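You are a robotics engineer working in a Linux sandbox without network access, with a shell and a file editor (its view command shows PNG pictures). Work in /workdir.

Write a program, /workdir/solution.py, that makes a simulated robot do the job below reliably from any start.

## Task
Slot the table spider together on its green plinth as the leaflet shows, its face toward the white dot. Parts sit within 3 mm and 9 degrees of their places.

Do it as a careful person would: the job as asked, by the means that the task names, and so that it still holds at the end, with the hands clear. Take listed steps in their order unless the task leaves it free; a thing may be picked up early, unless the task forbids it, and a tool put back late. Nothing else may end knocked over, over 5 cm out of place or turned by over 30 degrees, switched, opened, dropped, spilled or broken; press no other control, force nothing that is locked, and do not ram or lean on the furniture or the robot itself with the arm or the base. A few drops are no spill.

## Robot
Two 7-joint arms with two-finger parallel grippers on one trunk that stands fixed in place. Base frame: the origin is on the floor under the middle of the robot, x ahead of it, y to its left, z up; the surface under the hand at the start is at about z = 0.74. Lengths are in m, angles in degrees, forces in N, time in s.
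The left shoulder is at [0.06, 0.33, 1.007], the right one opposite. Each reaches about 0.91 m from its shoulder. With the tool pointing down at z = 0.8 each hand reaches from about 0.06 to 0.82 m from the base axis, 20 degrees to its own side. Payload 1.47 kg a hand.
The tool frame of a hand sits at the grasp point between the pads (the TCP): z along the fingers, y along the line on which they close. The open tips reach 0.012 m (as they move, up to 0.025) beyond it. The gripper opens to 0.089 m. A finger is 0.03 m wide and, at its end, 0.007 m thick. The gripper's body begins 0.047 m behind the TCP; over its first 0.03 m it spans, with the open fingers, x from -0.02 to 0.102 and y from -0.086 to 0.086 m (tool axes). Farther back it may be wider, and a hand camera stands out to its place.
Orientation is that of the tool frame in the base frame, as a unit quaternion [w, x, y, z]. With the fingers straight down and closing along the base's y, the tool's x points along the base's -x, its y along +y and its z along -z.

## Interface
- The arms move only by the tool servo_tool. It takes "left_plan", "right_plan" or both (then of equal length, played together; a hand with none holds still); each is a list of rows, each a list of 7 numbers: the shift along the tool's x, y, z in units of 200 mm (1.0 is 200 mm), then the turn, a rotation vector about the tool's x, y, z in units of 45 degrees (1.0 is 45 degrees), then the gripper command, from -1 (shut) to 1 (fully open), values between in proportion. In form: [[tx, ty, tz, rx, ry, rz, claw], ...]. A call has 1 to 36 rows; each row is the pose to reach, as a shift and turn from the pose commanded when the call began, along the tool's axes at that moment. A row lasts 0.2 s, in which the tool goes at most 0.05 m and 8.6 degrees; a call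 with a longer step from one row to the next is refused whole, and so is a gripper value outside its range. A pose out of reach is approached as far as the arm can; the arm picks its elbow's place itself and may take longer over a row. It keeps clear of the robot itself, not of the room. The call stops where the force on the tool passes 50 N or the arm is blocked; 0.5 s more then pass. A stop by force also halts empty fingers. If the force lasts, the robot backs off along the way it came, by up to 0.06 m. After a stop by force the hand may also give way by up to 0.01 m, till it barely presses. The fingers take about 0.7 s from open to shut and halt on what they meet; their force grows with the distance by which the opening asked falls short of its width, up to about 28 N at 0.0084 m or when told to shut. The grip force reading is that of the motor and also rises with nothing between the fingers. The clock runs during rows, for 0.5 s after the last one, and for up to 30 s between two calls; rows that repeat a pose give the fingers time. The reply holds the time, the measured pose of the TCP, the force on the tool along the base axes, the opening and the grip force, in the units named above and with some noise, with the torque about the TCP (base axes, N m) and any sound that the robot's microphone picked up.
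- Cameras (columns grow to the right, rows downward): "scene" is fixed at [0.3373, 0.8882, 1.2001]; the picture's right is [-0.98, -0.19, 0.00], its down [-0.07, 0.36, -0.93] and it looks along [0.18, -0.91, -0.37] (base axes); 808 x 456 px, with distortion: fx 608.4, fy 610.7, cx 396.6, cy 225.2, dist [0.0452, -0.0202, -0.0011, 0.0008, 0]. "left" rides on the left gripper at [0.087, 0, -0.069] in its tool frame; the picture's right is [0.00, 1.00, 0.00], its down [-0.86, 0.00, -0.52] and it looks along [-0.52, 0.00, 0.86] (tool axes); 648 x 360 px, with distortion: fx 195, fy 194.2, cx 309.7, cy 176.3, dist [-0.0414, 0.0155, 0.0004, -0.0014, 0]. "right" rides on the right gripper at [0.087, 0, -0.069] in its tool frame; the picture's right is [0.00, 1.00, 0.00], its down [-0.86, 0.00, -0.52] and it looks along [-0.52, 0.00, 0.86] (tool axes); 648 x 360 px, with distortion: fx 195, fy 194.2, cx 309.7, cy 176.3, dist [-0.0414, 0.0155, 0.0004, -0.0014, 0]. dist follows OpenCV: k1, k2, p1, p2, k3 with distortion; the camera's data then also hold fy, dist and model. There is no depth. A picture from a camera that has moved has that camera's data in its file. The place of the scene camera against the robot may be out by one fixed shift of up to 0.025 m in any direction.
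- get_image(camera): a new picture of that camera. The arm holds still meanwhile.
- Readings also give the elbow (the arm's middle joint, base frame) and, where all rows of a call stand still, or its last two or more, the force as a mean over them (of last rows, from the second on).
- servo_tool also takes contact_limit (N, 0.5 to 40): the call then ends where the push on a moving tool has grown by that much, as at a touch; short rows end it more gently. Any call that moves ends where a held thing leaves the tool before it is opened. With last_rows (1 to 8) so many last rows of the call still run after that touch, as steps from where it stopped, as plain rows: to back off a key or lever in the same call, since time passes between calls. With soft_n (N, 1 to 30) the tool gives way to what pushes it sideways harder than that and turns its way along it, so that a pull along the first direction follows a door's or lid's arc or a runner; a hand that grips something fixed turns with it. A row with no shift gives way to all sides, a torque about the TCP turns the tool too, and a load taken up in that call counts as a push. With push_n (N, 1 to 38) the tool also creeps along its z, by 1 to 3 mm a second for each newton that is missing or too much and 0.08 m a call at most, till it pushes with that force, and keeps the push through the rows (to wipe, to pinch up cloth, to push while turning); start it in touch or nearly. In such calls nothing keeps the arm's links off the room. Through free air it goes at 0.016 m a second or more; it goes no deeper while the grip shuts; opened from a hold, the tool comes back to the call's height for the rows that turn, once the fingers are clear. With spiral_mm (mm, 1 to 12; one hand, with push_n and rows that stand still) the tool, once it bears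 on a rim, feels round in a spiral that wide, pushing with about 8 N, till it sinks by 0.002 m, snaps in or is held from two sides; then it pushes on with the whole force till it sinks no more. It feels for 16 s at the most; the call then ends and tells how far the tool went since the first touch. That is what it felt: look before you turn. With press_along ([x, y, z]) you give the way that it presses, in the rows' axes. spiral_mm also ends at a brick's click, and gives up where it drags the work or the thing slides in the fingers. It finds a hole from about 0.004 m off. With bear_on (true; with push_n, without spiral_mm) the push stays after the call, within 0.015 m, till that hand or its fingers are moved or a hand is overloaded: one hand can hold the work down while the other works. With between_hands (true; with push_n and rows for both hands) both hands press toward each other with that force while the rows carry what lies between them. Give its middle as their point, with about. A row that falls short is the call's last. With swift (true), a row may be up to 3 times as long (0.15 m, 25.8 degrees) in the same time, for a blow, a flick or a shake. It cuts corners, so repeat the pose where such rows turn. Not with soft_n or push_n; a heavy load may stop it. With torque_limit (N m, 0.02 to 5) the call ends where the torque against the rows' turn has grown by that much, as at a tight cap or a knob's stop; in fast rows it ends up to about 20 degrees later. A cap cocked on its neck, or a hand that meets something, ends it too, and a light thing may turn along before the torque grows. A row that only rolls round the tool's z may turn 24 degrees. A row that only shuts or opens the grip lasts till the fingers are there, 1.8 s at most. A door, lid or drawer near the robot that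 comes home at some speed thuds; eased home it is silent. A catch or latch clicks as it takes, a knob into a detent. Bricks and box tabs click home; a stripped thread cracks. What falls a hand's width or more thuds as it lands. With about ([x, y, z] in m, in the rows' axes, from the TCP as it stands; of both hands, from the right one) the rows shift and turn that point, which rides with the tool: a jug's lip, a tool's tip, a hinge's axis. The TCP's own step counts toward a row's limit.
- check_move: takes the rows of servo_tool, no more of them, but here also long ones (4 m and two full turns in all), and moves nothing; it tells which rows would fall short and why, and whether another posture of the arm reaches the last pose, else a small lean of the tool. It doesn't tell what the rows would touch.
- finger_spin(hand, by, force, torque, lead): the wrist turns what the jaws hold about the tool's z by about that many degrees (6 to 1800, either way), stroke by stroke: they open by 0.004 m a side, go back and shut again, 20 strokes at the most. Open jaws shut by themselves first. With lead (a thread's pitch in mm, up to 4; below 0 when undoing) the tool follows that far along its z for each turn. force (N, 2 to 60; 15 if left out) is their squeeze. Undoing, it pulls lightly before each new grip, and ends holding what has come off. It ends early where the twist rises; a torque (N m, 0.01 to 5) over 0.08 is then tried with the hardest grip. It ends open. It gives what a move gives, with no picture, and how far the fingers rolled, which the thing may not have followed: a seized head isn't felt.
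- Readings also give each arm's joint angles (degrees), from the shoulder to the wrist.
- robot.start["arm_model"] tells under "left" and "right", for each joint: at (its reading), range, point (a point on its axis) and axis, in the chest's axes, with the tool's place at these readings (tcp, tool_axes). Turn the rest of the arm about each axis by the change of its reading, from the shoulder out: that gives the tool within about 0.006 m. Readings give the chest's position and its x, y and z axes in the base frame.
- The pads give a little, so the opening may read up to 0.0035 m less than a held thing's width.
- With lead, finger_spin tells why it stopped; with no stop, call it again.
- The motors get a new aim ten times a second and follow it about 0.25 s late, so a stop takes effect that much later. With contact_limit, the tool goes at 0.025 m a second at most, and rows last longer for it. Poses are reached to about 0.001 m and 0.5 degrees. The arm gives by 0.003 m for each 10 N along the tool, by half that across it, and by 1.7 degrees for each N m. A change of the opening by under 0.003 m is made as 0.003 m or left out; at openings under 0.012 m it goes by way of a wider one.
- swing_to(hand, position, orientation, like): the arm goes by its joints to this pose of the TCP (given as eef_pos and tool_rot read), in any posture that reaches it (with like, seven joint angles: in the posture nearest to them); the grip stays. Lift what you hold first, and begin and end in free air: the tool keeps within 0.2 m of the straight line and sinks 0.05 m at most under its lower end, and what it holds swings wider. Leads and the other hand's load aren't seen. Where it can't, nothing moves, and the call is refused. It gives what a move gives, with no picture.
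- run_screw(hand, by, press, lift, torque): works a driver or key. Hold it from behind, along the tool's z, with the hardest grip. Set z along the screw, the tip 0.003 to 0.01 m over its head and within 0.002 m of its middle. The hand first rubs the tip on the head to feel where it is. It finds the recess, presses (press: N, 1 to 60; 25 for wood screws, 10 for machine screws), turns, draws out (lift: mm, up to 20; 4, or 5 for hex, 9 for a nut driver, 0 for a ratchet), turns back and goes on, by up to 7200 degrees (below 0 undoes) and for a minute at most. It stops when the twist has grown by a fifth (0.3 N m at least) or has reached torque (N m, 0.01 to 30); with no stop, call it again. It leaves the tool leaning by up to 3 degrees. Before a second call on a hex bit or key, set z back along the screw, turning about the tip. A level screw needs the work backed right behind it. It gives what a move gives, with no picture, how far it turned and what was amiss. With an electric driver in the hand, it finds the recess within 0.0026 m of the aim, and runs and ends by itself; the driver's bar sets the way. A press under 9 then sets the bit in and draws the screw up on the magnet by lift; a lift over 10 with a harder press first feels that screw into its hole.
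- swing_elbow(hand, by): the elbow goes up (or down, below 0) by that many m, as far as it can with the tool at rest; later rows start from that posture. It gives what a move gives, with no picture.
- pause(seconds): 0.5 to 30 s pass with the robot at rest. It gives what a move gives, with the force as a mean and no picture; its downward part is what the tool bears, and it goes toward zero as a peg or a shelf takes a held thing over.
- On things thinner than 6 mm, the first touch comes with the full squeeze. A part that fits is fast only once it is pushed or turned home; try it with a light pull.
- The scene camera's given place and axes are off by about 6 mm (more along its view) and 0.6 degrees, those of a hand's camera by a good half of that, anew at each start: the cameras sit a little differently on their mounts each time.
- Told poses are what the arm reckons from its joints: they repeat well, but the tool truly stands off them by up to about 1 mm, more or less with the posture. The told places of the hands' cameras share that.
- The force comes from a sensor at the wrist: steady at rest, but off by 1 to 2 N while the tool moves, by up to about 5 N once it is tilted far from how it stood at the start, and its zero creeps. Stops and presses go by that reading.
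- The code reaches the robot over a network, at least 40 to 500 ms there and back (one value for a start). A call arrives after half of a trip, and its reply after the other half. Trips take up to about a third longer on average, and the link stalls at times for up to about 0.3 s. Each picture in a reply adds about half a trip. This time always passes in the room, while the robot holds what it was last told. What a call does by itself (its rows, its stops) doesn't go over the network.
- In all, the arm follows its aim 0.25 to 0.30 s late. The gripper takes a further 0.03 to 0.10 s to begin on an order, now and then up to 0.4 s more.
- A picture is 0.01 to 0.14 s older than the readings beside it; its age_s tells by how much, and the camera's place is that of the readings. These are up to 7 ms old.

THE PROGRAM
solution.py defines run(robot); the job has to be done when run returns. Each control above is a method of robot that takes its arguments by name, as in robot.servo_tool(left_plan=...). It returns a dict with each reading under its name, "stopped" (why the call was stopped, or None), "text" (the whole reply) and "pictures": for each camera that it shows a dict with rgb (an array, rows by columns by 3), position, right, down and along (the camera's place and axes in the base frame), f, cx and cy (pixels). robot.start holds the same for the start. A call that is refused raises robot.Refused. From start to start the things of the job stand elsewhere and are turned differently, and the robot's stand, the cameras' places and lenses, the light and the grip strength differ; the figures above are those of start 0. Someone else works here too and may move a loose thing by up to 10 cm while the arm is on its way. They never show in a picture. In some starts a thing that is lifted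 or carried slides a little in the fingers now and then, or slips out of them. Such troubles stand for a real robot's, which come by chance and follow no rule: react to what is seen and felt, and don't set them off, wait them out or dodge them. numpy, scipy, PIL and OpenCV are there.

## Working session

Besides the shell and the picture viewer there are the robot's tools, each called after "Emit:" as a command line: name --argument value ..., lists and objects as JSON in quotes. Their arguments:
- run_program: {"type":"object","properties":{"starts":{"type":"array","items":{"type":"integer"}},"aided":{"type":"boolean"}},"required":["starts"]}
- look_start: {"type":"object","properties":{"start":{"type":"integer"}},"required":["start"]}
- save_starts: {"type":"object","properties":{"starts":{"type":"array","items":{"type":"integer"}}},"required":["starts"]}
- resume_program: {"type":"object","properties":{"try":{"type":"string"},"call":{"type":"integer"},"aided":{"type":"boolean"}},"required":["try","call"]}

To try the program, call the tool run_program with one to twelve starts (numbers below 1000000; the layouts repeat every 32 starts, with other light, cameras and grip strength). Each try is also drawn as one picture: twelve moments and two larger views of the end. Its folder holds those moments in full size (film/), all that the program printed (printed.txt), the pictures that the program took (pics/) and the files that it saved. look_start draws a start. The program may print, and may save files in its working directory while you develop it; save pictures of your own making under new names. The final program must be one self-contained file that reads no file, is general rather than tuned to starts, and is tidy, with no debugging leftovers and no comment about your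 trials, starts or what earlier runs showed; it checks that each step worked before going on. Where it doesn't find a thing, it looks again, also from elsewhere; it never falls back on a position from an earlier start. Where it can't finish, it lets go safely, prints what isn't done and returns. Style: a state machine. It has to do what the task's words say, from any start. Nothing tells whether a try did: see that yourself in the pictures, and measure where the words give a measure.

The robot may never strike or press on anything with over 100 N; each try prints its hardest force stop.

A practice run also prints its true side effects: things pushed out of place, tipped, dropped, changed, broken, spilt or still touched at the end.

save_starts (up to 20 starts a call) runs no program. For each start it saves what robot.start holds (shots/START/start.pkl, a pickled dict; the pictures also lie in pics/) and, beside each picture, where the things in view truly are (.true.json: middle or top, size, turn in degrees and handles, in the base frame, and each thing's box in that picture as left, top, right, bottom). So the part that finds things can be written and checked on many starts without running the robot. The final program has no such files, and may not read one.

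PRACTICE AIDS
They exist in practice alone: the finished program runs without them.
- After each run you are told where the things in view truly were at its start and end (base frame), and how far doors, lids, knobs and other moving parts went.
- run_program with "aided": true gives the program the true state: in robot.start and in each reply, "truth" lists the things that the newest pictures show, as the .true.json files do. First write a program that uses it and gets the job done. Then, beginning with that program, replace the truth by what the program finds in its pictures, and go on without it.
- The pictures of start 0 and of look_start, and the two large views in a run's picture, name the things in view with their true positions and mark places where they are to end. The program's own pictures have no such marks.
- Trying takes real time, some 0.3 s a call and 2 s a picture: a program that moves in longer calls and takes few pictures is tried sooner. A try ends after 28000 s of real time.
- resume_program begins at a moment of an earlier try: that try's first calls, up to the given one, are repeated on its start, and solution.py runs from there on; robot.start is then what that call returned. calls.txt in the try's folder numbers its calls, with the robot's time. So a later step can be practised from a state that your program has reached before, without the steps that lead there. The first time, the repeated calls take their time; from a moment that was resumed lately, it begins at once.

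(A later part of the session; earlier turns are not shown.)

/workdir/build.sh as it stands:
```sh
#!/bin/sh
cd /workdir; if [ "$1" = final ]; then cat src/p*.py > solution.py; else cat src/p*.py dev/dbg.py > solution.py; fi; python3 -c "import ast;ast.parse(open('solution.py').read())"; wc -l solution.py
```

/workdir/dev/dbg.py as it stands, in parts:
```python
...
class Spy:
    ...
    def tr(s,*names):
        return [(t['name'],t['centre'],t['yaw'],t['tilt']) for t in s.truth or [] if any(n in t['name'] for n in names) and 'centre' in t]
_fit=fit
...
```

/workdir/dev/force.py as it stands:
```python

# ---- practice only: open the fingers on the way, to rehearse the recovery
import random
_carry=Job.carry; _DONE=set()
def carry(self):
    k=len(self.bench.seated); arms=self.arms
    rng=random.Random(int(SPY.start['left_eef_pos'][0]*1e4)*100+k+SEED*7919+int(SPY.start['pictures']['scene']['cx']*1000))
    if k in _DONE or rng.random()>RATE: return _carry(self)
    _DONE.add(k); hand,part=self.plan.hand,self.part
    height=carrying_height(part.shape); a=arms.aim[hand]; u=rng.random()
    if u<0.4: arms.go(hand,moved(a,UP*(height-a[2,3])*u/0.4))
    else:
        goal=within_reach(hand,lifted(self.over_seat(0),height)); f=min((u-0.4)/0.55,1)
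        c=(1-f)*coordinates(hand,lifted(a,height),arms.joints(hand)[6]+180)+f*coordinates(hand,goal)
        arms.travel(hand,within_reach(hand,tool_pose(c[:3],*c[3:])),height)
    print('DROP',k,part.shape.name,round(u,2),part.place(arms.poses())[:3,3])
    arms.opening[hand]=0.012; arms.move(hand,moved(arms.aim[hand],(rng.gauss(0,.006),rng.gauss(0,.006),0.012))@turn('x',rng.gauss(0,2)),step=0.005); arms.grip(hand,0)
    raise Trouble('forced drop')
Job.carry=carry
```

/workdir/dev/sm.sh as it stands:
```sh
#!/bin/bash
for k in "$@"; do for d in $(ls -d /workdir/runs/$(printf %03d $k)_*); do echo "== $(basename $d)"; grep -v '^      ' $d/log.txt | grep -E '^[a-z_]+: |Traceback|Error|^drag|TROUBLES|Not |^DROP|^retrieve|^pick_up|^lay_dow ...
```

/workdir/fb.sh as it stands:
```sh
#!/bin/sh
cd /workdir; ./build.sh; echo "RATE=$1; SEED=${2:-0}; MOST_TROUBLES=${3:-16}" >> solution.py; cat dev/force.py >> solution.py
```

```bash
cd /workdir && cat src/p3_vision.py src/p3b_loose.py
```

```text
# ---------------------------------------------------------------------------------------------
# Seeing: outlines are fitted to the edges in the hand cameras' pictures
# ---------------------------------------------------------------------------------------------
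CAMERA_IN_TOOL = tidy(frame((0.0866, 0, -0.0696), np.array([(0, 1, 0), (-0.8557, 0, -0.5175), (-0.5175, 0, 0.8557)]).T))


def finger_reach(gap):
    """How far the tips stand beyond the TCP at this opening."""
    return np.sqrt(0.055 ** 2 - (gap / 2 - 0.0089) ** 2) - 0.030


def hand_boxes(gap):
    """Boxes (low corner, high corner) in the tool frame that enclose the fingers and the palm."""
    tip, pad = finger_reach(gap), gap / 2
    one = [((-0.017, pad, tip - 0.045), (0.017, pad + 0.009, tip + 0.001)),
           ((-0.011, pad, tip - 0.045), (0.011, pad + 0.015, tip - 0.006)),
           ((-0.018, pad, -0.060), (0.018, pad + 0.035, tip - 0.036)),
           ((-0.018, min(pad, 0.015), -0.060), (0.018, max(pad + 0.045, 0.07), tip - 0.052))]
    other = [((a[0], -b[1], a[2]), (b[0], -a[1], b[2])) for a, b in one]
    return np.array(one + other + [((-0.03, -0.06, -0.15), (0.03, 0.06, -0.055))])


@dataclass(eq=False)
class Thing:
    """A shape and its pose on its bearer: another thing, a hand (by name) or None for the base."""
    shape: object
    pose: np.ndarray
    bearer: object = None

    def place(self, tools=None):
        if isinstance(self.bearer, Thing):
            return self.bearer.place(tools) @ self.pose
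        return tools[self.bearer] @ self.pose if self.bearer else self.pose


class View:
    """One picture of a hand's camera; mount is that camera's offset from its told place."""

    def __init__(self, picture, hand, mount, tools, gaps):
        self.hand, self.mount, self.gaps = hand, mount, gaps
        self.image = cv2.GaussianBlur(picture["rgb"].astype(np.float32), (0, 0), 0.5)
        self.told = tidy(frame(picture["position"], np.array([picture[k] for k in ("right", "down", "along")]).T))
        self.tools = {**tools, hand: self.told @ inv(CAMERA_IN_TOOL)}
        self.slack = Thing(None, np.eye(4))
        self.focal = np.array([picture["f"], picture.get("fy", picture["f"])])
        self.centre = np.array([picture["cx"], picture["cy"]])
        self.lens = picture.get("dist", np.zeros(5))

    @property
    def camera(self):
        return self.told @ self.mount.pose @ self.slack.pose

    def place_of(self, thing):
        return thing.place(self.tools)

    def pixels(self, points):
        """Pixels of points given in the camera's frame."""
        x, y = np.clip(points[..., :2] / np.maximum(points[..., 2:], 1e-3), -2.5, 2.5).T
        k1, k2, p1, p2, k3 = self.lens
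        r2 = x * x + y * y
        gain = 1 + r2 * (k1 + r2 * (k2 + r2 * k3))
        bent = np.array([x * gain + 2 * p1 * x * y + p2 * (r2 + 2 * x * x),
                         y * gain + 2 * p2 * x * y + p1 * (r2 + 2 * y * y)])
        return bent.T * self.focal + self.centre

    def project(self, points):
        return self.pixels(apply(inv(self.camera), points))

    def footprint(self, height):
        """Where each pixel's ray meets a level plane."""
        grid = np.indices(self.image.shape[1::-1], float).T.reshape(-1, 1, 2)
        flat = cv2.undistortPoints((grid - self.centre) / self.focal, np.eye(3), np.array(self.lens))[:, 0]
        rays = np.insert(flat, 2, 1, axis=1) @ self.camera[:3, :3].T
        return self.camera[:3, 3] + rays * (height - self.camera[2, 3]) / np.minimum(rays[:, 2:], -0.05)

    def sample(self, pixels):
        return cv2.remap(self.image, pixels.astype(np.float32), None, cv2.INTER_LINEAR, borderMode=cv2.BORDER_REPLICATE)

    def colours(self, points):
        return self.sample(self.project(points)[:, None])[:, 0] if len(points) else np.zeros((0, 3))

    def sees(self, points, others=()):
        """Which points (base frame) are in the picture and clear of the hands and the other things."""
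        pixels = self.project(points)
        seen = ((pixels > 5) & (pixels < np.array(self.image.shape[1::-1]) - 6)).all(1)
        seen &= apply(inv(self.camera), points)[:, 2] > 0.02
        seen[seen] = ~self.covered(points[seen], others, 1 * MM)
        return seen

    def covered(self, points, others, margin):
        """Which points have a hand, or one of the things grown by the margin, in front of them."""
        eye, hidden = self.camera[:3, 3], np.zeros(len(points), bool)
        for hand, tool in self.tools.items():
            local = apply(inv(tool), points)
            rays = apply(inv(tool), eye) - local
            for low, high in hand_boxes(self.gaps[hand]):
                start, end = clip_to_box(local, rays, low, high)
                hidden |= start < end
        for other in others:
            back = inv(self.place_of(other))
            hidden |= other.shape.hides(apply(back, points), apply(back, eye), margin)
        return hidden


@dataclass
class Match:
    """Outline points of a thing, and where their edges were found in a view."""
    view: View
    thing: Thing
    points: np.ndarray
    normals: np.ndarray
    found: np.ndarray
    weights: np.ndarray

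    def misses(self):
        return ((self.view.project(apply(self.view.place_of(self.thing), self.points)) - self.found) * self.normals).sum(1)


def match_edges(view, thing, scene, reach):
    """Search across each visible outline point, within reach pixels, for an edge of the right look."""
    place = view.place_of(thing)
    eye = apply(inv(place), view.camera[:3, 3])
    points, ways, outward, looks = thing.shape.edges(eye, view.focal[0])
    others = [other for other in scene if other is not thing]
    keep = view.sees(apply(place, points), others)
    if isinstance(thing.shape, Plate):
        keep &= ~thing.shape.hides(points, eye, -0.4 * MM)
        beyond = apply(place, points + 0.2 * unit(points - eye))
        rim = keep & (looks != BRIGHT)
        keep[rim] = ~view.covered(beyond[rim], [other for other in others if other.shape.colour in DARK_COLOURS], 2 * MM)
    pixels = view.project(apply(place, points))
    along = view.project(apply(place, points + ways * MM)) - pixels
    keep &= norm(along, axis=1) > 0.15
    points, outward, looks, pixels, along = (a[keep] for a in (points, outward, looks, pixels, along))
    if not len(points):
        return Match(view, thing, points, pixels, pixels, np.zeros(0))
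    density = np.minimum(norm(along, axis=1), 1.0)
    along = unit(along)
    normals = along[:, ::-1] * (1, -1)
    normals *= np.where(((view.project(apply(place, points + outward * MM)) - pixels) * normals).sum(1) < 0, -1, 1)[:, None]

    offsets = np.arange(-reach - 2.5, reach + 2.51, 0.5)
    grid = pixels[:, None] + offsets[None, :, None] * normals[:, None]
    profile = sum(view.sample(grid + side * along[:, None]) for side in (-0.8, 0, 0.8)) / 3
    grey = profile @ np.array([0.35, 0.5, 0.15], np.float32)
    rise = grey[:, 5:-3] - grey[:, 3:-5]
    bump = (grey[:, 4:-4] - (grey[:, :-8] + grey[:, 8:]) / 2) * 0.7
    change = norm(profile[:, 5:-3] - profile[:, 3:-5], axis=2) / np.sqrt(3)
    chroma = np.ptp(profile, axis=2)
    fading = np.minimum(change, 1.5 * (chroma[:, 3:-5] - chroma[:, 5:-3]))
    strength = np.choose(looks[:, None], [rise, -rise, change, bump, -bump, fading])
    before, here, after = strength[:, :-2], strength[:, 1:-1], strength[:, 2:]
    contrast = here / (0.3 * grey[:, 5:-5] + 25)
    offsets = offsets[5:-5]
    score = np.where((here >= before) & (here > after) & (contrast > 0.07),
                     np.sqrt(np.abs(contrast)) * np.exp(-0.7 * (offsets / reach) ** 2), 0)
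    best = np.arange(len(points)), score.argmax(1)
    fine = 0.25 * (before - after)[best] / np.minimum((before - 2 * here + after)[best], -1e-6)
    found = pixels + (offsets[best[1]] + np.clip(fine, -0.25, 0.25))[:, None] * normals
    weights = np.where(score[best] > 0, np.clip(contrast[best] / 0.3, 0, 1) * density, 0)
    return Match(view, thing, points, normals, found, weights)


def spread(x=0.0, y=0.0, z=0.0, rx=0.0, ry=0.0, rz=0.0):
    """How far a pose may be off along and about its own axes, in mm and degrees."""
    return np.maximum([x * MM, y * MM, z * MM, rx, ry, rz], 1e-7)


def fit(views, things, free, scene=(), reaches=(6, 4, 3, 2, 1.5)):
    """Adjust the free poses (a dict of thing: spread) till the things' outlines lie on the edges.

    Returns for each thing the share of its visible outline that has an edge, and that outline's size.
    """
    column = {thing: slice(6 * i, 6 * i + 6) for i, thing in enumerate(free)}
    first = {thing: thing.pose for thing in free}
    sigma = np.concatenate(list(free.values()))
    for reach in reaches:
        matches = [match_edges(view, thing, scene, reach) for view in views for thing in things]
        matches = [match for match in matches if len(match.points)]
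        for _ in range(3):
            normal = np.eye(len(sigma))
            pull = np.concatenate([to_step(inv(first[thing]) @ thing.pose) for thing in free]) / sigma
            for match in matches:
                local = apply(inv(match.view.camera) @ match.view.place_of(match.thing), match.points)
                pixels = match.view.pixels(local)
                miss = ((pixels - match.found) * match.normals).sum(1)
                slope = np.array([((match.view.pixels(local + step) - pixels) * match.normals).sum(1)
                                  for step in np.eye(3) * 1e-5]).T / 1e-5
                rows = np.zeros((len(miss), len(sigma)))
                for mover in (match.thing, match.thing.bearer):
                    if mover in column:
                        back = inv(match.view.place_of(mover)) @ match.view.camera
                        own = slope @ back[:3, :3].T
                        rows[:, column[mover]] = np.c_[own, np.radians(np.cross(apply(back, local), own))]
                for offset in (match.view.mount, match.view.slack):
                    if offset in column:
                        rows[:, column[offset]] = -np.c_[slope, np.radians(np.cross(local, slope))]
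                weights = match.weights / (1 + (miss / (0.3 * reach)) ** 2) / 0.7 ** 2
                rows *= sigma
                normal += rows.T @ (rows * weights[:, None])
                pull += rows.T @ (weights * miss)
            step = -np.linalg.solve(normal, pull) * sigma
            for thing in free:
                thing.pose = thing.pose @ from_step(step[column[thing]])
    result = {}
    for thing in things:
        good = [hit for m in matches if m.thing is thing for hit in (m.weights > 0) & (np.abs(m.misses()) < 0.8)]
        result[thing] = (float(np.mean(good)) if good else 0.0, len(good))
    return result


def has_colour(rgb, colour):
    """Which pixels could be of the colour, under any usual light."""
    r, g, b = np.moveaxis(rgb + 4.0, -1, 0)
    return {"green": (g > 1.13 * r) & (g > 1.25 * b),
            "wood": (r > 1.4 * b) & (r > 1.03 * g) & (g > 0.55 * r) & (g > 1.1 * b),
            "yellow": (r > 1.8 * b) & (g > 0.6 * r) & (g > 1.8 * b),
            "orange": (r > 1.7 * g) & (r > 2 * b),
            "purple": (b > 1.2 * g) & (r > 1.05 * g),
            "grey": (r < 1.5 * b) & (g < 1.3 * b) & (b < 1.2 * g) & (g > 25),
            "black": np.maximum(r, g) < 75}[colour]


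def find_boards(views, board, count=1, others=()):
    """Rough poses and scores of the likeliest boards of this size and colour, from a plan view."""
    cell, top = 4 * MM, TABLE_Z + board.thick
    xs, ys = np.arange(0.2, 1.1, cell), np.arange(-0.8, 0.8, cell)
    ground = np.stack([*np.meshgrid(xs, ys, indexing="ij"), np.full((len(xs), len(ys)), top)], -1)
    votes, voters = np.zeros(ground.shape[:2], np.float32), np.zeros(ground.shape[:2], np.float32)
    for view in views:
        seen = view.sees(ground.reshape(-1, 3), others).reshape(votes.shape)
        coloured = has_colour(view.sample(view.project(ground.reshape(-1, 3)).reshape(*votes.shape, 2)), board.colour)
        weight = seen / norm(ground - view.camera[:3, 3], axis=2) ** 4
        votes += weight * np.where(coloured, 1, -1)
        voters += weight
    votes /= np.maximum(voters, 1e-6)
    span = np.arange(-55, 56) * cell
    around = np.stack([*np.meshgrid(span, span, indexing="ij"), np.zeros((111, 111))], -1)
    angles = np.arange(0, 90 if board.half[0] == board.half[1] else 180, 2.0)
    scores = []
    for angle in angles:
        beyond = board.beyond(apply(turn("z", -angle), around))
        inside, border, outside = beyond < 0, (beyond < 0) & (beyond > -0.012), (beyond >= 0) & (beyond < 0.012)
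        kernel = 0.4 * inside / inside.sum() + 0.3 * border / border.sum() - 0.3 * outside / outside.sum()
        scores.append(cv2.filter2D(votes, -1, kernel.astype(np.float32), borderType=cv2.BORDER_CONSTANT))
    scores, found = np.array(scores), []
    for _ in range(count):
        k, i, j = np.unravel_index(scores.argmax(), scores.shape)
        found.append((frame(ground[i, j]) @ turn("z", angles[k]), float(scores[k, i, j])))
        scores[:, norm(ground - ground[i, j], axis=2) < 0.2] = -1
    return found


def dot_brightness(views, pose, others=()):
    """How white the place of the dot is, were the plinth to lie like this."""
    spot = apply(pose, DOT + np.array([(x, y, 0) for x in (-4, 0, 4) for y in (-4, 4)]) * MM)
    colours = np.vstack([view.colours(spot[view.sees(spot, others)]) for view in views])
    return float(np.median(colours.min(1) / (colours.max(1) + 5))) if len(colours) else 0.0


def colour_share(views, thing, others=()):
    """The share of the plate's visible face that has the plate's colour, and how many points show."""
    votes = []
    for view in views:
        points = apply(view.place_of(thing), thing.shape.inside)
        seen = view.sees(points, [other for other in others if other is not thing])
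        votes.extend(has_colour(view.colours(points[seen]), thing.shape.colour))
    return (float(np.mean(votes)) if votes else 0.0), len(votes)


# ---------------------------------------------------------------------------------------------
# Finding a part that has fallen: it may lie, stand or lean anywhere
# ---------------------------------------------------------------------------------------------
def ground_height(points, boards):
    """The height of the board or the table under each point."""
    height = np.full(points.shape[:-1], TABLE_Z)
    for board in boards:
        height[board.shape.beyond(apply(inv(board.pose), points)) < 0] = board.pose[2, 3]
    return height


def oddities(view, boards, plates):
    """Three maps of a view: what is unlike bare board or table, thin dark lines, and where both count."""
    table, tops = view.footprint(TABLE_Z), view.footprint(boards[0].pose[2, 3])
    beyond = np.array([board.shape.beyond(apply(inv(board.pose), tops)) for board in boards])
    on_top = beyond.min(0) < 0
    rims = (np.abs(beyond.min(0)) < 2.5 * MM) | (~on_top & view.covered(table, boards, 0))
    counts = ~(rims | view.covered(np.where(on_top[:, None], tops, table), plates, 2 * MM))
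    counts = cv2.erode(counts.reshape(view.image.shape[:2]).astype(np.float32), np.ones((3, 3)), borderValue=0)
    kernel = cv2.getStructuringElement(cv2.MORPH_ELLIPSE, (9, 9))
    surface = np.where(on_top, beyond.argmin(0), -1)
    odd = np.zeros(len(surface), np.float32)
    for index in np.unique(surface):
        patterned = index >= 0 and boards[index].shape.lines
        tones = np.log((cv2.morphologyEx(view.image, cv2.MORPH_OPEN, kernel) if patterned else view.image).reshape(-1, 3) + 12)
        here = surface == index
        typical = here & (counts.ravel() > 0) & (beyond.min(0) < 0.025)
        if typical.sum() > 200:
            change = tones[here] - np.median(tones[typical], axis=0)
            odd[here] = np.maximum((change.std(1) - 0.045) / 0.05, (-change.mean(1) - 0.5) / 0.25)
    grey = view.image.mean(2)
    lines = cv2.morphologyEx(grey, cv2.MORPH_BLACKHAT, kernel[1:-1, 1:-1]) / (cv2.dilate(grey, kernel) + 20)
    lines = cv2.dilate((lines - 0.08) / 0.2, np.ones((3, 3)))
    odd = np.clip(odd.reshape(grey.shape), 0, 1)
    vast = cv2.blur(odd * counts, (95, 95)) > 0.8 * cv2.blur(counts, (95, 95)) + 0.02      # the floor, or a mat
    counts[(cv2.dilate(vast.astype(np.uint8), np.ones((95, 95))) > 0) & (beyond.min(0).reshape(grey.shape) > 0) & (odd > 0.3)] = 0
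    return np.dstack([odd, np.clip(lines, 0, 1), np.ones_like(grey)]) * counts[..., None]


def find_loose(views, plate, spot, boards, plates):
    """Rough poses and scores for a plate within 0.2 m of a spot, the best first.

    The views' oddities are cast into a grid of cells; random poses then climb toward the best cover of those.
    """
    cell, size = 3 * MM, np.array([134, 134, 50])
    low = np.array([spot[0] - 0.2, spot[1] - 0.2, TABLE_Z - 3.5 * MM])
    centres = low + cell * np.indices(size).reshape(3, -1).T
    votes = np.zeros((len(centres), 3), np.float32)
    for view in views:
        pixels = view.project(centres).astype(np.float32).reshape(size[0], -1, 2)
        votes += cv2.remap(oddities(view, boards, plates), pixels, None, cv2.INTER_LINEAR).reshape(-1, 3)
    face, line = (votes[:, :2] / np.maximum(votes[:, 2:], 2.5)).T ** np.array([[2.5], [1.5]])
    sharp = (np.array([face, line]) * (centres[:, 2] > ground_height(centres, boards) - MM)).reshape(2, *size)
    sharp[:, [0, -1]] = sharp[:, :, [0, -1]] = sharp[..., -1] = 0

    def some(points):
        return points[np.linspace(0, len(points) - 1, 45).astype(int)]

    inside, rim, ring = (some(p) - plate.middle for p in (plate.inside, plate.points, plate.points + 5 * MM * plate.normals))

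    def scores(grids, turns, places):
        def cover(points):
            at = (turns.as_matrix() @ points.T + (places - low)[:, :, None]) / cell + 0.5
            return np.ravel_multi_index(at.astype(int).transpose(1, 0, 2), size, mode="clip")

        face, line = grids.reshape(2, -1)
        return face[cover(inside)].mean(1) + line[cover(rim)].mean(1) - (face + line)[cover(ring)].mean(1)

    random, count = np.random.default_rng(0), 60000
    tilts = np.choose(random.integers(3, size=count), [90 * random.choice([-1, 1], count), 0, random.uniform(-90, 90, count)])
    spins = random.uniform(-180, 180, count) * (tilts != 0)
    turns = Rotation.from_euler("ZXY", np.c_[random.uniform(-180, 180, count), tilts, spins], degrees=True)
    lure = np.maximum(sharp - [gaussian_filter(grid, 5) for grid in sharp], 0).sum(0).ravel().astype(float) ** 2 + 1e-12
    places = centres[random.choice(len(lure), count, p=lure / lure.sum())] - turns.apply(random.choice(inside, count))
    for blur, keep, strides in (2.0, 400, (8, 6, 5, 4)), (1.0, 150, (4, 3, 3, 2, 2)), (0.5, 40, (2, 1.5, 1, 1, 0.7)):
        grids = gaussian_filter(sharp, (0, blur, blur, blur))
        best = np.argsort(-scores(grids, turns, places))[:keep]
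        turns, places = turns[best], places[best]
        for stride in strides:
            steps = random.normal(size=(keep, 40, 6)) * random.random((keep, 40, 1)) * stride * MM
            steps[:, 0] = 0
            parents, steps = np.repeat(np.arange(keep), 40), steps.reshape(-1, 6)
            turns, places = turns[parents] * Rotation.from_rotvec(steps[:, 3:] / plate.half_width), places[parents] + steps[:, :3]
            rating = scores(grids, turns, places)
            best = rating.reshape(keep, 40).argmax(1) + 40 * np.arange(keep)
            turns, places, rating = turns[best], places[best], rating[best]
    return [(frame(places[i], turns[int(i)].as_matrix()) @ frame(-plate.middle), float(rating[i])) for i in np.argsort(-rating)]


def turn_to_slot(views, part, others):
    """Turn a round plate about its middle till its slot lies on the one in the views."""
    plate = part.shape
    line = np.outer(np.linspace(2.5 * MM, plate.slot_top - 1.5 * MM, 6), UP)

    def contrast(pose):
        steps, votes = np.zeros(len(line)), np.ones(len(line))
        for view in views:
            face = line + (0, np.sign(apply(inv(pose), view.camera[:3, 3])[1]) * THICK / 2, 0)
            seen = view.sees(apply(pose, face), others)
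            slot, *flanks = (np.log(view.colours(apply(pose, face + (x * MM, 0, 0))) + 20) for x in (0, -5.5, 5.5))
            steps += seen * (np.minimum(*(norm(slot - flank, axis=1) for flank in flanks)) - norm(np.subtract(*flanks), axis=1))
            votes += seen
        return np.mean(steps / votes) + np.min(steps / votes) + 0.2 * pose[2, 2]

    part.pose = max((part.pose @ frame(plate.middle) @ turn("y", angle) @ frame(-plate.middle) for angle in range(0, 360, 4)), key=contrast)


def settle(views, part, guess, others):
    """Fit a loose part from a rough pose. Returns the share of its outline that has an edge."""
    outcomes = []
    for flip in FLIPS if part.shape is SPINE else FLIPS[:1]:
        part.pose = guess @ flip
        fit(views, [part], {part: spread(4, 4, 4, 6, 8, 6)}, others, (5, 3, 2))
        if part.shape.round:
            turn_to_slot(views, part, others)
        share, count = fit(views, [part], {part: spread(2, 2, 2, 4, 4, 4)}, others, (3, 2, 1.5))[part]
        outcomes.append((share * min(count / 120, 1), part.pose))
    share, part.pose = max(outcomes, key=lambda outcome: outcome[0])
    rim = apply(part.pose, part.shape.points)
    level = ground_height(rim, [other for other in others if isinstance(other.shape, Board)]).max() + THICK / 2
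    if np.abs(rim[:, 2] - level).max() < 3.2 * MM:
        middle = apply(part.pose, part.shape.middle)
        flat = frame((*middle[:2], level)) @ turn("z", heading(part.pose[:3, 0])) @ turn("x", 90 * np.sign(part.pose[2, 1]))
        part.pose = flat @ frame(-part.shape.middle)
        fit(views, [part], {part: spread(2, 0, 2, 0, 4, 0)}, others, (2, 1.5))
    return share
```

View /workdir/start0/pics/000_scene.png

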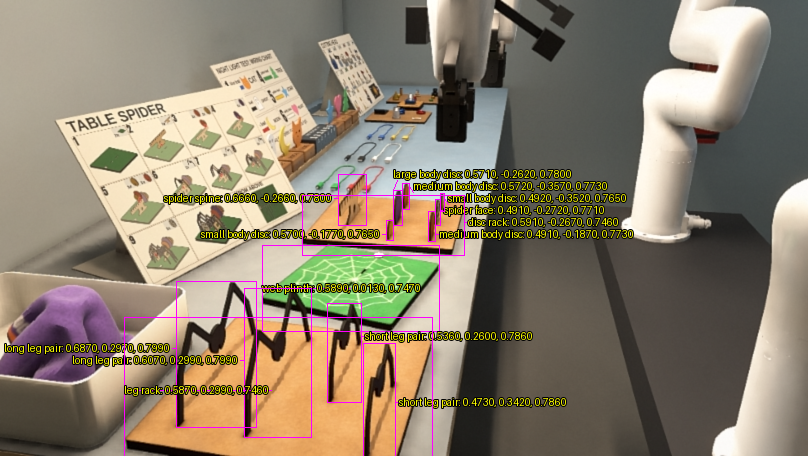

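```bash
cd /workdir && sed -i "s/t\['yaw'\],t\['tilt'\]/t.get('yaw'),t.get('tilt')/" dev/dbg.py && ./fb.sh 0.35 0 30 && cat dev/lib.py
```

```text
1754 solution.py
import glob,pickle,sys,json
for _f in sorted(glob.glob('/workdir/src/p*.py')): exec(compile(open(_f).read(),_f,'exec'))
np.set_printoptions(precision=4,suppress=True,linewidth=170)
SHAPES={s.name:s for s in (SPINE,SMALL,MEDIUM,LARGE,FACE,SHORT,LONG,PLINTH,DISC_RACK,LEG_RACK)}
def reading_tools(r):
    return ({h:frame(r[h+'_eef_pos'],Rotation.from_quat(np.roll(r[h+'_tool_rot'],-1)).as_matrix()) for h in ('left','right')},{h:r[h+'_finger_gap'] for h in ('left','right')})
class Run:
    def __init__(s,k):
        a,b=str(k).split(':'); s.dir=f'/workdir/runs/{int(a):03d}_start{b}'; s.L={l['n']:l for l in pickle.load(open(s.dir+'/views.pkl','rb'))}
    def views(s,*ns):
        V=[]
        for n in ns:
            l=s.L[n]; p=dict(l['picture']); p['rgb']=cv2.imdecode(p['rgb'],1)
            V.append(View(p,l['hand'],Thing(None,l['mount']),l['tools'],l['gaps']))
        if len({v.hand for v in V})==len(V)==2:
            for v in V: v.tools.update({o.hand:o.tools[o.hand] for o in V})
        return V
    def things(s,n):
        T=[Thing(SHAPES[a],b) for a,b,c in s.L[n]['things']]
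        for t,(a,b,c) in zip(T,s.L[n]['things']): t.bearer=T[c] if isinstance(c,int) else c
        return T
    def truth(s,n): return [(t['name'],t.get('centre'),t.get('yaw'),t.get('tilt')) for t in s.L[n]['truth'] or []]
def draw(view,things,scene=(),scale=3,reach=2,around=None,size=110,marks=True):
    im=cv2.resize(view.image[:,:,::-1].clip(0,255).astype(np.uint8),None,fx=scale,fy=scale,interpolation=cv2.INTER_CUBIC)
    for t in things if marks else []:
        m=match_edges(view,t,scene,reach)
        if not len(m.points): continue
        px=view.project(apply(view.place_of(t),m.points)); ms=m.misses()
        for p,w,e in zip(px,m.weights,ms):
            c=(0,0,255) if w==0 else (0,255,255) if abs(e)>0.8 else (255,255,0)
            cv2.circle(im,tuple(np.round(((p+0.5)*scale-0.5)*4).astype(int)),3,c,-1,cv2.LINE_AA,2)
    if around is not None:
        c=view.project(apply(view.place_of(around),np.array([[0,0,getattr(around.shape,'height',0)/2]])))[0]
        im=cv2.getRectSubPix(im,(size*scale,size*scale),tuple((c*scale).round().astype(float)))
    return np.ascontiguousarray(im[::-1,::-1])
def tile(ims,cols,out='/workdir/dev/a.png'):
    h=max(i.shape[0] for i in ims); w=max(i.shape[1] for i in ims); rows=-(-len(ims)//cols)
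    M=np.zeros((rows*h,cols*w,3),np.uint8)
    for k,i in enumerate(ims): M[k//cols*h:k//cols*h+i.shape[0],k%cols*w:k%cols*w+i.shape[1]]=i
    cv2.imwrite(out,M)
def ps(T): 
    e=Rotation.from_matrix(T[:3,:3]).as_euler('xyz',degrees=True); return f"[{T[0,3]*1000:.2f} {T[1,3]*1000:.2f} {T[2,3]*1000:.2f} | {e[0]:.2f} {e[1]:.2f} {e[2]:.2f}]"
```

Emit:
run_program --starts '[3,7]' --aided true

```text
start 3: the program ran to its end; ended at 7584 s after 2733 calls; force stops 0; side effects: none; picture: runs/019_start3/film.png
truly, at the start (base frame, m): web plinth middle [0.696, -0.053, 0.747], turned -92.0 degrees; spider spine middle [0.706, -0.325, 0.78], turned -91.0 degrees; spider face middle [0.531, -0.326, 0.771], turned -91.0 degrees; short leg pair middle [0.523, 0.271, 0.786], turned -87.0 degrees; long leg pair middle [0.66, 0.24, 0.799], turned -87.0 degrees; long leg pair middle [0.74, 0.244, 0.799], turned -87.0 degrees; short leg pair middle [0.593, 0.195, 0.786], turned -87.0 degrees; small body disc middle [0.53, -0.406, 0.765], turned -91.0 degrees; medium body disc middle [0.533, -0.241, 0.773], turned -91.0 degrees; large body disc middle [0.612, -0.318, 0.78], turned -91.0 degrees; medium body disc middle [0.61, -0.413, 0.773], turned -91.0 degrees; small body disc middle [0.613, -0.233, 0.765], turned -91.0 degrees; leg rack middle [0.64, 0.238, 0.746], turned -87.0 degrees
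truly, at the end (base frame, m): web plinth middle [0.608, -0.069, 0.747], turned -92.0 degrees; spider spine middle [0.608, -0.069, 0.78], turned -2.0 degrees; spider face middle [0.531, -0.326, 0.771], turned -91.0 degrees; short leg pair middle [0.523, 0.271, 0.786], turned -87.0 degrees; long leg pair middle [0.66, 0.24, 0.799], turned -87.0 degrees; long leg pair middle [0.74, 0.244, 0.799], turned -87.0 degrees; short leg pair middle [0.593, 0.195, 0.786], turned -87.0 degrees; small body disc middle [0.698, -0.073, 0.811], turned -92.0 degrees; medium body disc middle [0.678, -0.072, 0.817], turned -92.0 degrees; large body disc middle [0.702, -0.566, 0.742], turned -92.0 degrees; medium body disc middle [0.609, -0.413, 0.773], turned -91.0 degrees; small body disc middle [0.613, -0.233, 0.765], turned -91.0 degrees; disc rack middle [0.631, -0.323, 0.746], turned -91.0 degrees; leg rack middle [0.64, 0.238, 0.746], turned -87.0 degrees
TROUBLES 31 seated 3

start 7: the program ran to its end; ended at 1365 s after 709 calls; force stops 0; side effects: none; picture: runs/019_start7/film.png
truly, at the start (base frame, m): web plinth middle [0.657, 0.07, 0.747], turned -91.0 degrees; spider spine middle [0.702, -0.207, 0.78], turned -90.0 degrees; spider face middle [0.527, -0.21, 0.771], turned -90.0 degrees; short leg pair middle [0.523, 0.382, 0.786], turned -91.0 degrees; long leg pair middle [0.657, 0.34, 0.799], turned -91.0 degrees; long leg pair middle [0.737, 0.339, 0.799], turned -91.0 degrees; short leg pair middle [0.586, 0.301, 0.786], turned -91.0 degrees; small body disc middle [0.527, -0.29, 0.765], turned -90.0 degrees; medium body disc middle [0.528, -0.125, 0.773], turned -90.0 degrees; large body disc middle [0.607, -0.201, 0.78], turned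 -90.0 degrees; medium body disc middle [0.607, -0.296, 0.773], turned -90.0 degrees; small body disc middle [0.608, -0.116, 0.765], turned -90.0 degrees; disc rack middle [0.627, -0.206, 0.746], turned -90.0 degrees
truly, at the end (base frame, m): web plinth middle [0.666, 0.057, 0.747], turned -96.0 degrees; spider spine middle [0.667, 0.057, 0.78], turned -6.0 degrees; spider face middle [0.577, 0.067, 0.821], turned -96.0 degrees; short leg pair middle [0.597, 0.065, 0.796], turned -96.0 degrees; long leg pair middle [0.636, 0.061, 0.809], turned -96.0 degrees; long leg pair middle [0.617, 0.063, 0.809], turned -96.0 degrees; short leg pair middle [0.657, 0.059, 0.796], turned -96.0 degrees; small body disc middle [0.756, 0.048, 0.811], turned -96.0 degrees; medium body disc middle [0.736, 0.05, 0.817], turned -96.0 degrees; large body disc middle [0.716, 0.052, 0.822], turned -96.0 degrees; medium body disc middle [0.696, 0.054, 0.817], turned 84.0 degrees; small body disc middle [0.676, 0.057, 0.811], turned -96.0 degrees; leg rack middle [0.637, 0.341, 0.746], turned -91.0 degrees; disc rack middle [0.627, -0.206, 0.746], turned -90.0 degrees; red flat plug middle [0.74, -0.424, 0.745], turned -180.0 degrees
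TROUBLES 22 seated 11
```

```bash
cd /workdir && bash dev/sm.sh 19 | cut -c1-230 | head -150
```

```text
== 019_start3
DROP 0 spine 0.49 [ 0.7 -0.28 0.88]
search: cannot find the spine
search: cannot find the spine
search: cannot find the spine
search: cannot find the spine
search: cannot find the spine
search: cannot find the spine
retrieve n=585 spine ('[702.6 -280.3 752.4 | -0.1 0.0 -77.2]', [('spider spine', [0.703, -0.282, 0.789], -77.0, 0)]) 
pick_up n=585 spine right w4.0 play 24 [0.0 0.0 76.6 | 180.0 0.0 -0.0] tilt 0 then carry 
drag n=609 small disc ('plinth', array([-0.09, -0.02, 0. ])) 
DROP 3 large disc 0.88 [ 0.65 -0.1 0.88]
search: cannot find the large disc
search: cannot find the large disc
search: cannot find the large disc
search: cannot find the large disc
search: cannot find the large disc
search: cannot find the large disc
search: cannot find the large disc
search: cannot find the large disc
search: cannot find the large disc
search: cannot find the large disc
search: cannot find the large disc
search: cannot find the large disc
search: cannot find the large disc
search: cannot find the large disc
search: cannot find the large disc
search: cannot find the large disc
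search: cannot find the large disc
search: cannot find the large disc
search: cannot find the large disc
search: cannot find the large disc
search: cannot find the large disc
search: cannot find the large disc
search: cannot find the large disc
Not done: large disc, medium disc, small disc, short leg pair, long leg pair, long leg pair, short leg pair, face
TROUBLES 31 seated 3 cpu 2514
== 019_start7
drag n=50 small disc ('plinth', array([-0.09, -0.02, 0. ])) 
DROP 1 small disc 0.81 [ 0.62 -0.04 0.88]
retrieve n=87 small disc ('[591.4 -55.7 754.7 | -90.0 0.0 -134.6]', [('small body disc', [0.607, -0.069, 0.755], 46.0, 89)]) 
pick_up n=87 small disc right w41.9 play 12 [-1.7 -24.9 13.3 | 135.3 69.4 -132.8] tilt 15 then hand_over 
DROP 3 large disc 0.44 [ 0.61 -0.18 0.88]
retrieve n=172 large disc ('[602.0 -173.1 754.8 | -90.0 0.0 122.5]', [('large body disc', [0.572, -0.192, 0.755], -68.0, 90)]) 
pick_up n=172 large disc right w73.9 play 12 [0.5 -15.3 36.8 | 90.0 57.2 180.0] tilt 0 then hand_over 
DROP 4 medium disc 0.53 [ 0.6 -0.21 0.88]
retrieve n=236 medium disc ('[635.6 -210.0 750.0 | 78.9 -9.1 81.2]', [('medium body disc', [0.665, -0.213, 0.755], -96.0, 90)]) 
pick_up n=236 medium disc right w59.9 play 12 [4.3 22.1 35.5 | 68.5 -53.8 26.0] tilt 29 then hand_over 
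pick_up: the fingers did not get the medium disc
retrieve n=255 medium disc ('[626.1 -183.2 755.0 | 90.0 -0.0 80.7]', [('medium body disc', [0.655, -0.187, 0.755], -99.0, 90)]) 
pick_up n=255 medium disc right w59.9 play 12 [-0.5 18.8 30.2 | 90.0 68.4 0.0] tilt 0 then hand_over 
seat: the medium disc stopped 14 mm over its seat
seat: the medium disc stopped 15 mm over its seat
seat: the medium disc stopped 17 mm over its seat
seat: the medium disc stopped 16 mm over its seat
lay_down n=336 medium disc 
retrieve n=353 medium disc ('[673.5 -222.3 749.5 | 85.1 6.7 -81.6]', [('medium body disc', [0.645, -0.227, 0.755], 90.0, 90)]) 
pick_up n=353 medium disc right w59.9 play 12 [3.5 22.1 24.7 | 107.6 48.5 23.0] tilt 7 then lay_down 
lay_down n=360 medium disc 
retrieve n=377 medium disc ('[644.2 -203.0 755.0 | -90.0 0.0 -152.2]', [('medium body disc', [0.659, -0.228, 0.755], -150.0, 90)]) 
pick_up n=377 medium disc right w60.0 play 12 [0.0 -18.8 29.0 | 90.0 80.2 180.0] tilt 0 then hand_over 
seat: the small disc stopped 7 mm over its seat
seat: the small disc stopped 14 mm over its seat
DROP 7 long leg pair 0.53 [0.63 0.27 0.88]
retrieve n=514 long leg pair ('[629.5 300.3 747.0 | -0.1 4.0 -90.2]', [('long leg pair', [0.629, 0.296, 0.802], -90.0, 4)]) 
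pick_up n=514 long leg pair left w4.0 play 24 [0.0 0.0 89.6 | 180.0 0.0 180.0] tilt 4 then carry 
put_back: something is in the way of the fingers at the plinth
put_back: something is in the way of the fingers at the plinth
put_back: something is in the way of the fingers at the plinth
put_back: something is in the way of the fingers at the plinth
put_back: something is in the way of the fingers at the plinth
put_back: something is in the way of the fingers at the plinth
put_back: something is in the way of the fingers at the plinth
put_back: something is in the way of the fingers at the plinth
put_back: something is in the way of the fingers at the plinth
review: the plinth is not where it was
TROUBLES 22 seated 11 cpu 145
```

View /workdir/runs/019_start3/film.png

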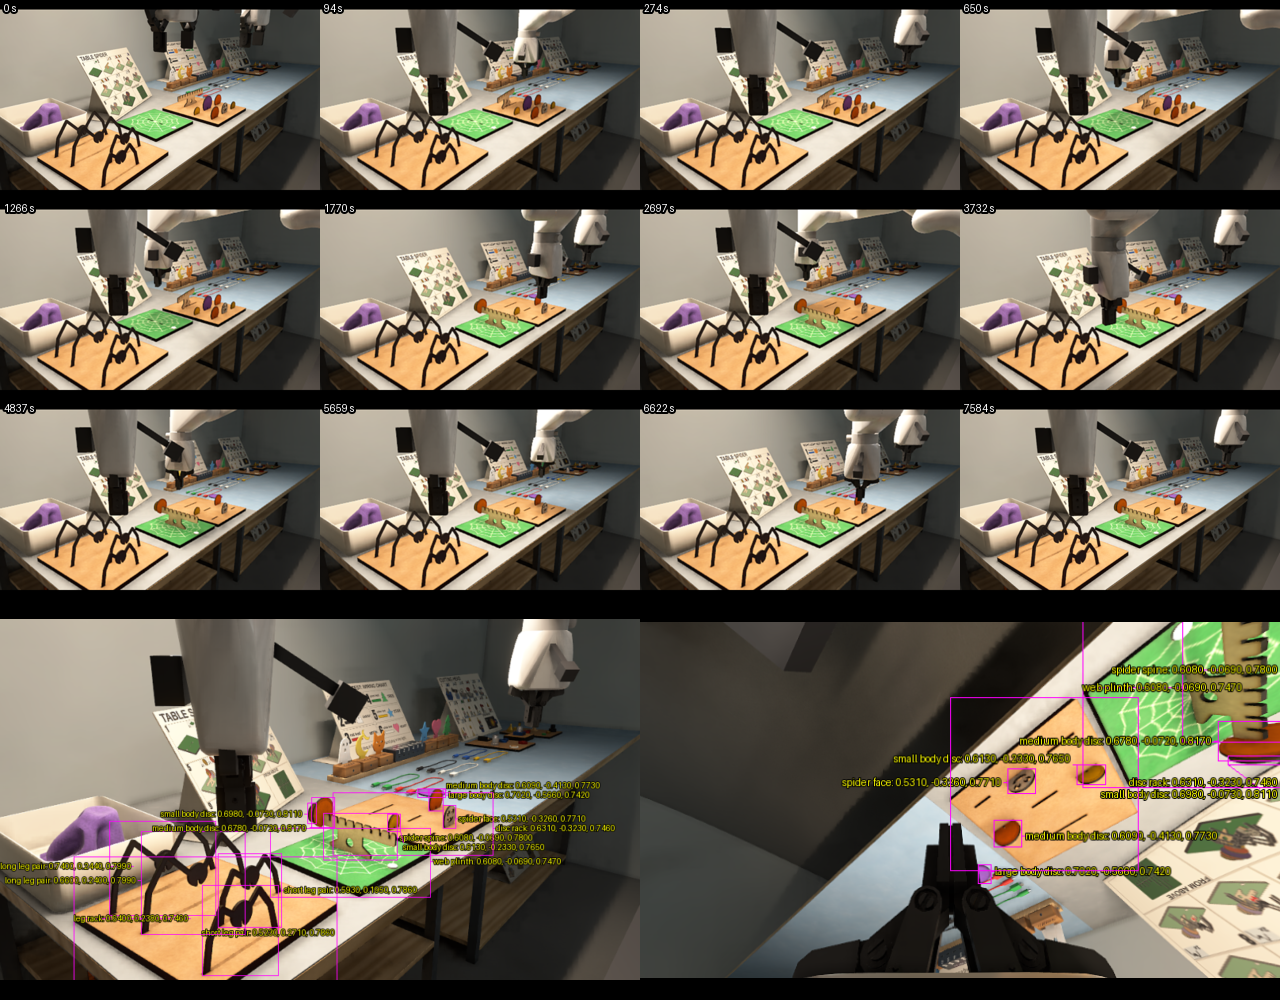

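```bash
cd /workdir && grep -n "put_back" runs/019_start7/log.txt | head -3; awk '/^put_back n/{c++} c>=1&&c<=2' runs/019_start7/log.txt | cut -c1-220 | head -30; tail -22 runs/019_start7/log.txt | cut -c1-220; echo; awk '/^DROP 0/{c++} c>=1' runs/019_start3/log.txt | cut -c1-160 | head -30
```

```text
540:put_back n=621 t=1167.8 face     
543:put_back: something is in the way of the fingers at the plinth
547:put_back n=629 t=1190.4 face     
put_back n=621 t=1167.8 face     
      fit#624 track r 0.87 plint:0.88/144 large:0.31/96 mediu:0.00/0 mediu:0.00/0 small:0.00/0 small:0.00/0 plinth[-1.0 -0.0 1.9 | -0.1 -0.1 -0.1]
      # 626 servo_tool right [434.4  53.8 772.5] [1.6, 0.0, 1.6] 0.0885 stopped in row 8 (right hand): the force on the tool changed by as much as was asked; the commanded pose now l []
put_back: something is in the way of the fingers at the plinth
recover n=626 t=1181.2 face     
calibrate n=629 t=1190.4 face     
choose n=629 t=1190.4      
put_back n=629 t=1190.4 face     
      fit#631 track r 0.88 plint:0.89/152 large:0.34/96 mediu:0.00/0 small:0.00/0 small:0.00/0 plinth[0.2 -0.0 0.3 | -0.0 -0.1 0.0]
      # 633 servo_tool right [434.6  53.6 772.3] [1.4, 0.0, 2.3] 0.0885 stopped in row 8 (right hand): the force on the tool changed by as much as was asked; the commanded pose now l []
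put_back: something is in the way of the fingers at the plinth
recover n=633 t=1198.6 face     
calibrate n=635 t=1204.0 face     
choose n=635 t=1204.0      
recover n=693 t=1326.8 face     
survey n=695 t=1337.8 face     
      fit#697 find l+r 0.91 plint:0.84/225 mediu:0.00/0 mediu:0.00/0 small:0.00/0 plinth[5.7 1.5 -1.6 | 0.3 0.2 -0.3]
calibrate n=697 t=1337.8 face     
choose n=697 t=1337.8      
put_back n=697 t=1337.8 face     
review n=697 t=1337.8 face     
      fit#707 track r+r+r+r+r 0.79 plint:0.95/875 large:0.66/577 mediu:0.53/386 plinth[-3.8 -1.1 1.4 | -0.3 0.0 -0.2]
      fit#707 sits_right r+r+r+r+r 0.81 spine:0.81/550 spine[0.2 0.3 -0.3 | 0.2 -0.3 0.1]
      fit#707 sits_right r+r+r+r+r 0.90 small:0.90/265 small disc[0.2 0.2 1.2 | -0.5 0.4 -0.7]
      fit#707 sits_right r+r+r+r+r 0.68 mediu:0.68/385 medium disc[0.0 -0.3 1.6 | 0.5 -0.2 -0.6]
      fit#707 sits_right r+r+r+r+r 0.77 large:0.77/579 large disc[0.1 -0.2 0.0 | -0.7 0.1 -0.1]
      fit#707 sits_right r+r+r+r+r 0.77 mediu:0.77/510 medium disc[-0.1 -0.2 0.0 | -0.4 0.3 0.0]
      fit#707 sits_right r+r+r+r+r 0.79 small:0.79/376 small disc[-0.1 0.2 -0.3 | 0.5 -0.1 -0.6]
      fit#707 sits_right r+r+r+r+r 0.86 short:0.86/939 short leg pair[0.4 0.3 0.4 | 0.1 -0.3 -0.1]
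      fit#707 sits_right r+r+r+r+r 0.81 long :0.81/1253 long leg pair[0.1 0.3 0.9 | 0.1 0.2 -0.1]
      fit#707 sits_right r+r+r+r+r 0.77 long :0.77/1154 long leg pair[-0.1 0.3 0.4 | 0.2 0.1 0.0]
      fit#707 sits_right r+r+r+r+r 0.89 short:0.89/805 short leg pair[-0.1 0.1 -0.4 | 0.1 0.1 -0.5]
      fit#707 sits_right r+r+r+r+r 0.94 face:0.94/443 face[0.4 0.2 -0.4 | 0.4 0.1 -0.4]
finish n=707 t=1353.1 face     
The spider is together.
TROUBLES 22 seated 11 cpu 145 mounts ['[2.3 1.4 -0.0 | -0.0 0.1 -0.1]', '[0.6 2.4 1.2 | -0.1 0.2 0.1]']

DROP 0 spine 0.49 [ 0.7  -0.28  0.88]
      # 32 servo_tool right [ 697.2 -279.6  966.8] [-0.5, -0.1, -0.1] 0.0119  ['heard: thud']
carry: forced drop
recover n=33 t=56.1 spine     
calibrate n=35 t=64.1 spine     
choose n=35 t=64.1      
search n=35 t=64.1 spine     
      fit#45 track r+r+r+r+r 0.95 plint:0.95/241 plinth[-0.3 -0.3 0.5 | 0.2 0.1 0.0]
      fit#45 track r+r+r+r+r 0.91 disc :0.90/912 disc rack[0.5 0.2 0.3 | -0.1 0.0 0.0]
      fit#45 settle r+r+r+r+r 0.10 spine:0.10/867 spine[0.2 1.0 0.0 | 1.0 -0.1 -0.0]
      fit#45 settle r+r+r+r+r 0.11 spine:0.11/881 spine[-0.5 -0.2 -0.0 | -0.4 0.1 0.2]
      fit#45 settle r+r+r+r+r 0.00 spine:0.00/0 spine[0.0 0.0 0.0 | 0.0 0.0 0.0]
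      fit#45 settle r+r+r+r+r 0.00 spine:0.00/0 spine[0.0 0.0 0.0 | -0.0 0.0 0.0]
      fit#55 track r+r+r+r+r 0.91 disc :0.91/893 disc rack[-0.1 0.1 -0.2 | -0.0 -0.0 -0.0]
      fit#55 settle r+r+r+r+r 0.08 spine:0.08/934 spine[0.2 0.1 0.0 | 0.3 -0.0 0.0]
      fit#55 settle r+r+r+r+r 0.09 spine:0.09/916 spine[0.3 1.5 0.2 | 1.4 -0.1 0.0]
      fit#55 settle r+r+r+r+r 0.00 spine:0.00/0 spine[0.0 0.0 0.0 | 0.0 0.0 0.0]
      fit#55 settle r+r+r+r+r 0.00 spine:0.00/0 spine[0.0 0.0 0.0 | -0.0 0.0 0.0]
      fit#67 track r+r+r+r+r 0.90 disc :0.84/1026 disc rack[-0.2 -0.1 0.2 | 0.2 0.1 0.0]
      fit#67 settle r+r+r+r+r 0.11 spine:0.11/916 spine[0.1 -0.2 -0.1 | -0.2 -0.1 0.1]
      fit#67 settle r+r+r+r+r 0.13 spine:0.13/943 spine[-0.1 0.2 0.0 | 0.3 0.1 -0.0]
      fit#67 settle r+r+r+r+r 0.27 spine:0.27/234 spine[0.8 0.2 1.0 | 2.2 -0.2 -0.4]
      fit#67 settle r+r+r+r+r 0.26 spine:0.26/225 spine[-1.5 0.0 1.2 | -2.4 0.4 -1.0]
      fit#79 track l+l+l+l+l 1.00 plint:1.00/1717 plinth[0.8 -1.5 -0.2 | -0.2 -0.1 -0.1]
      fit#79 settle l+l+l+l+l 0.16 spine:0.16/3249 spine[0.4 0.6 -0.1 | 0.7 0.2 -0.1]
      fit#79 settle l+l+l+l+l 0.16 spine:0.16/3234 spine[0.0 -0.1 -0.2 | -0.2 -0.4 0.0]
      fit#79 settle l+l+l+l+l 0.18 spine:0.18/3128 spine[0.3 -1.0 -0.9 | -0.6 -0.4 -0.3]
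      fit#79 settle l+l+l+l+l 0.17 spine:0.17/3141 spine[-0.2 1.0 -1.0 | 0.6 0.3 -0.3]
      fit#89 track l+l+l+l+l 1.00 plint:1.00/1494 plinth[0.2 -0.1 -0.2 | -0.0 -0.0 0.0]
      fit#89 settle l+l+l+l+l 0.18 spine:0.18/2646 spine[-0.9 0.5 -0.8 | 0.3 1.3 0.3]
```

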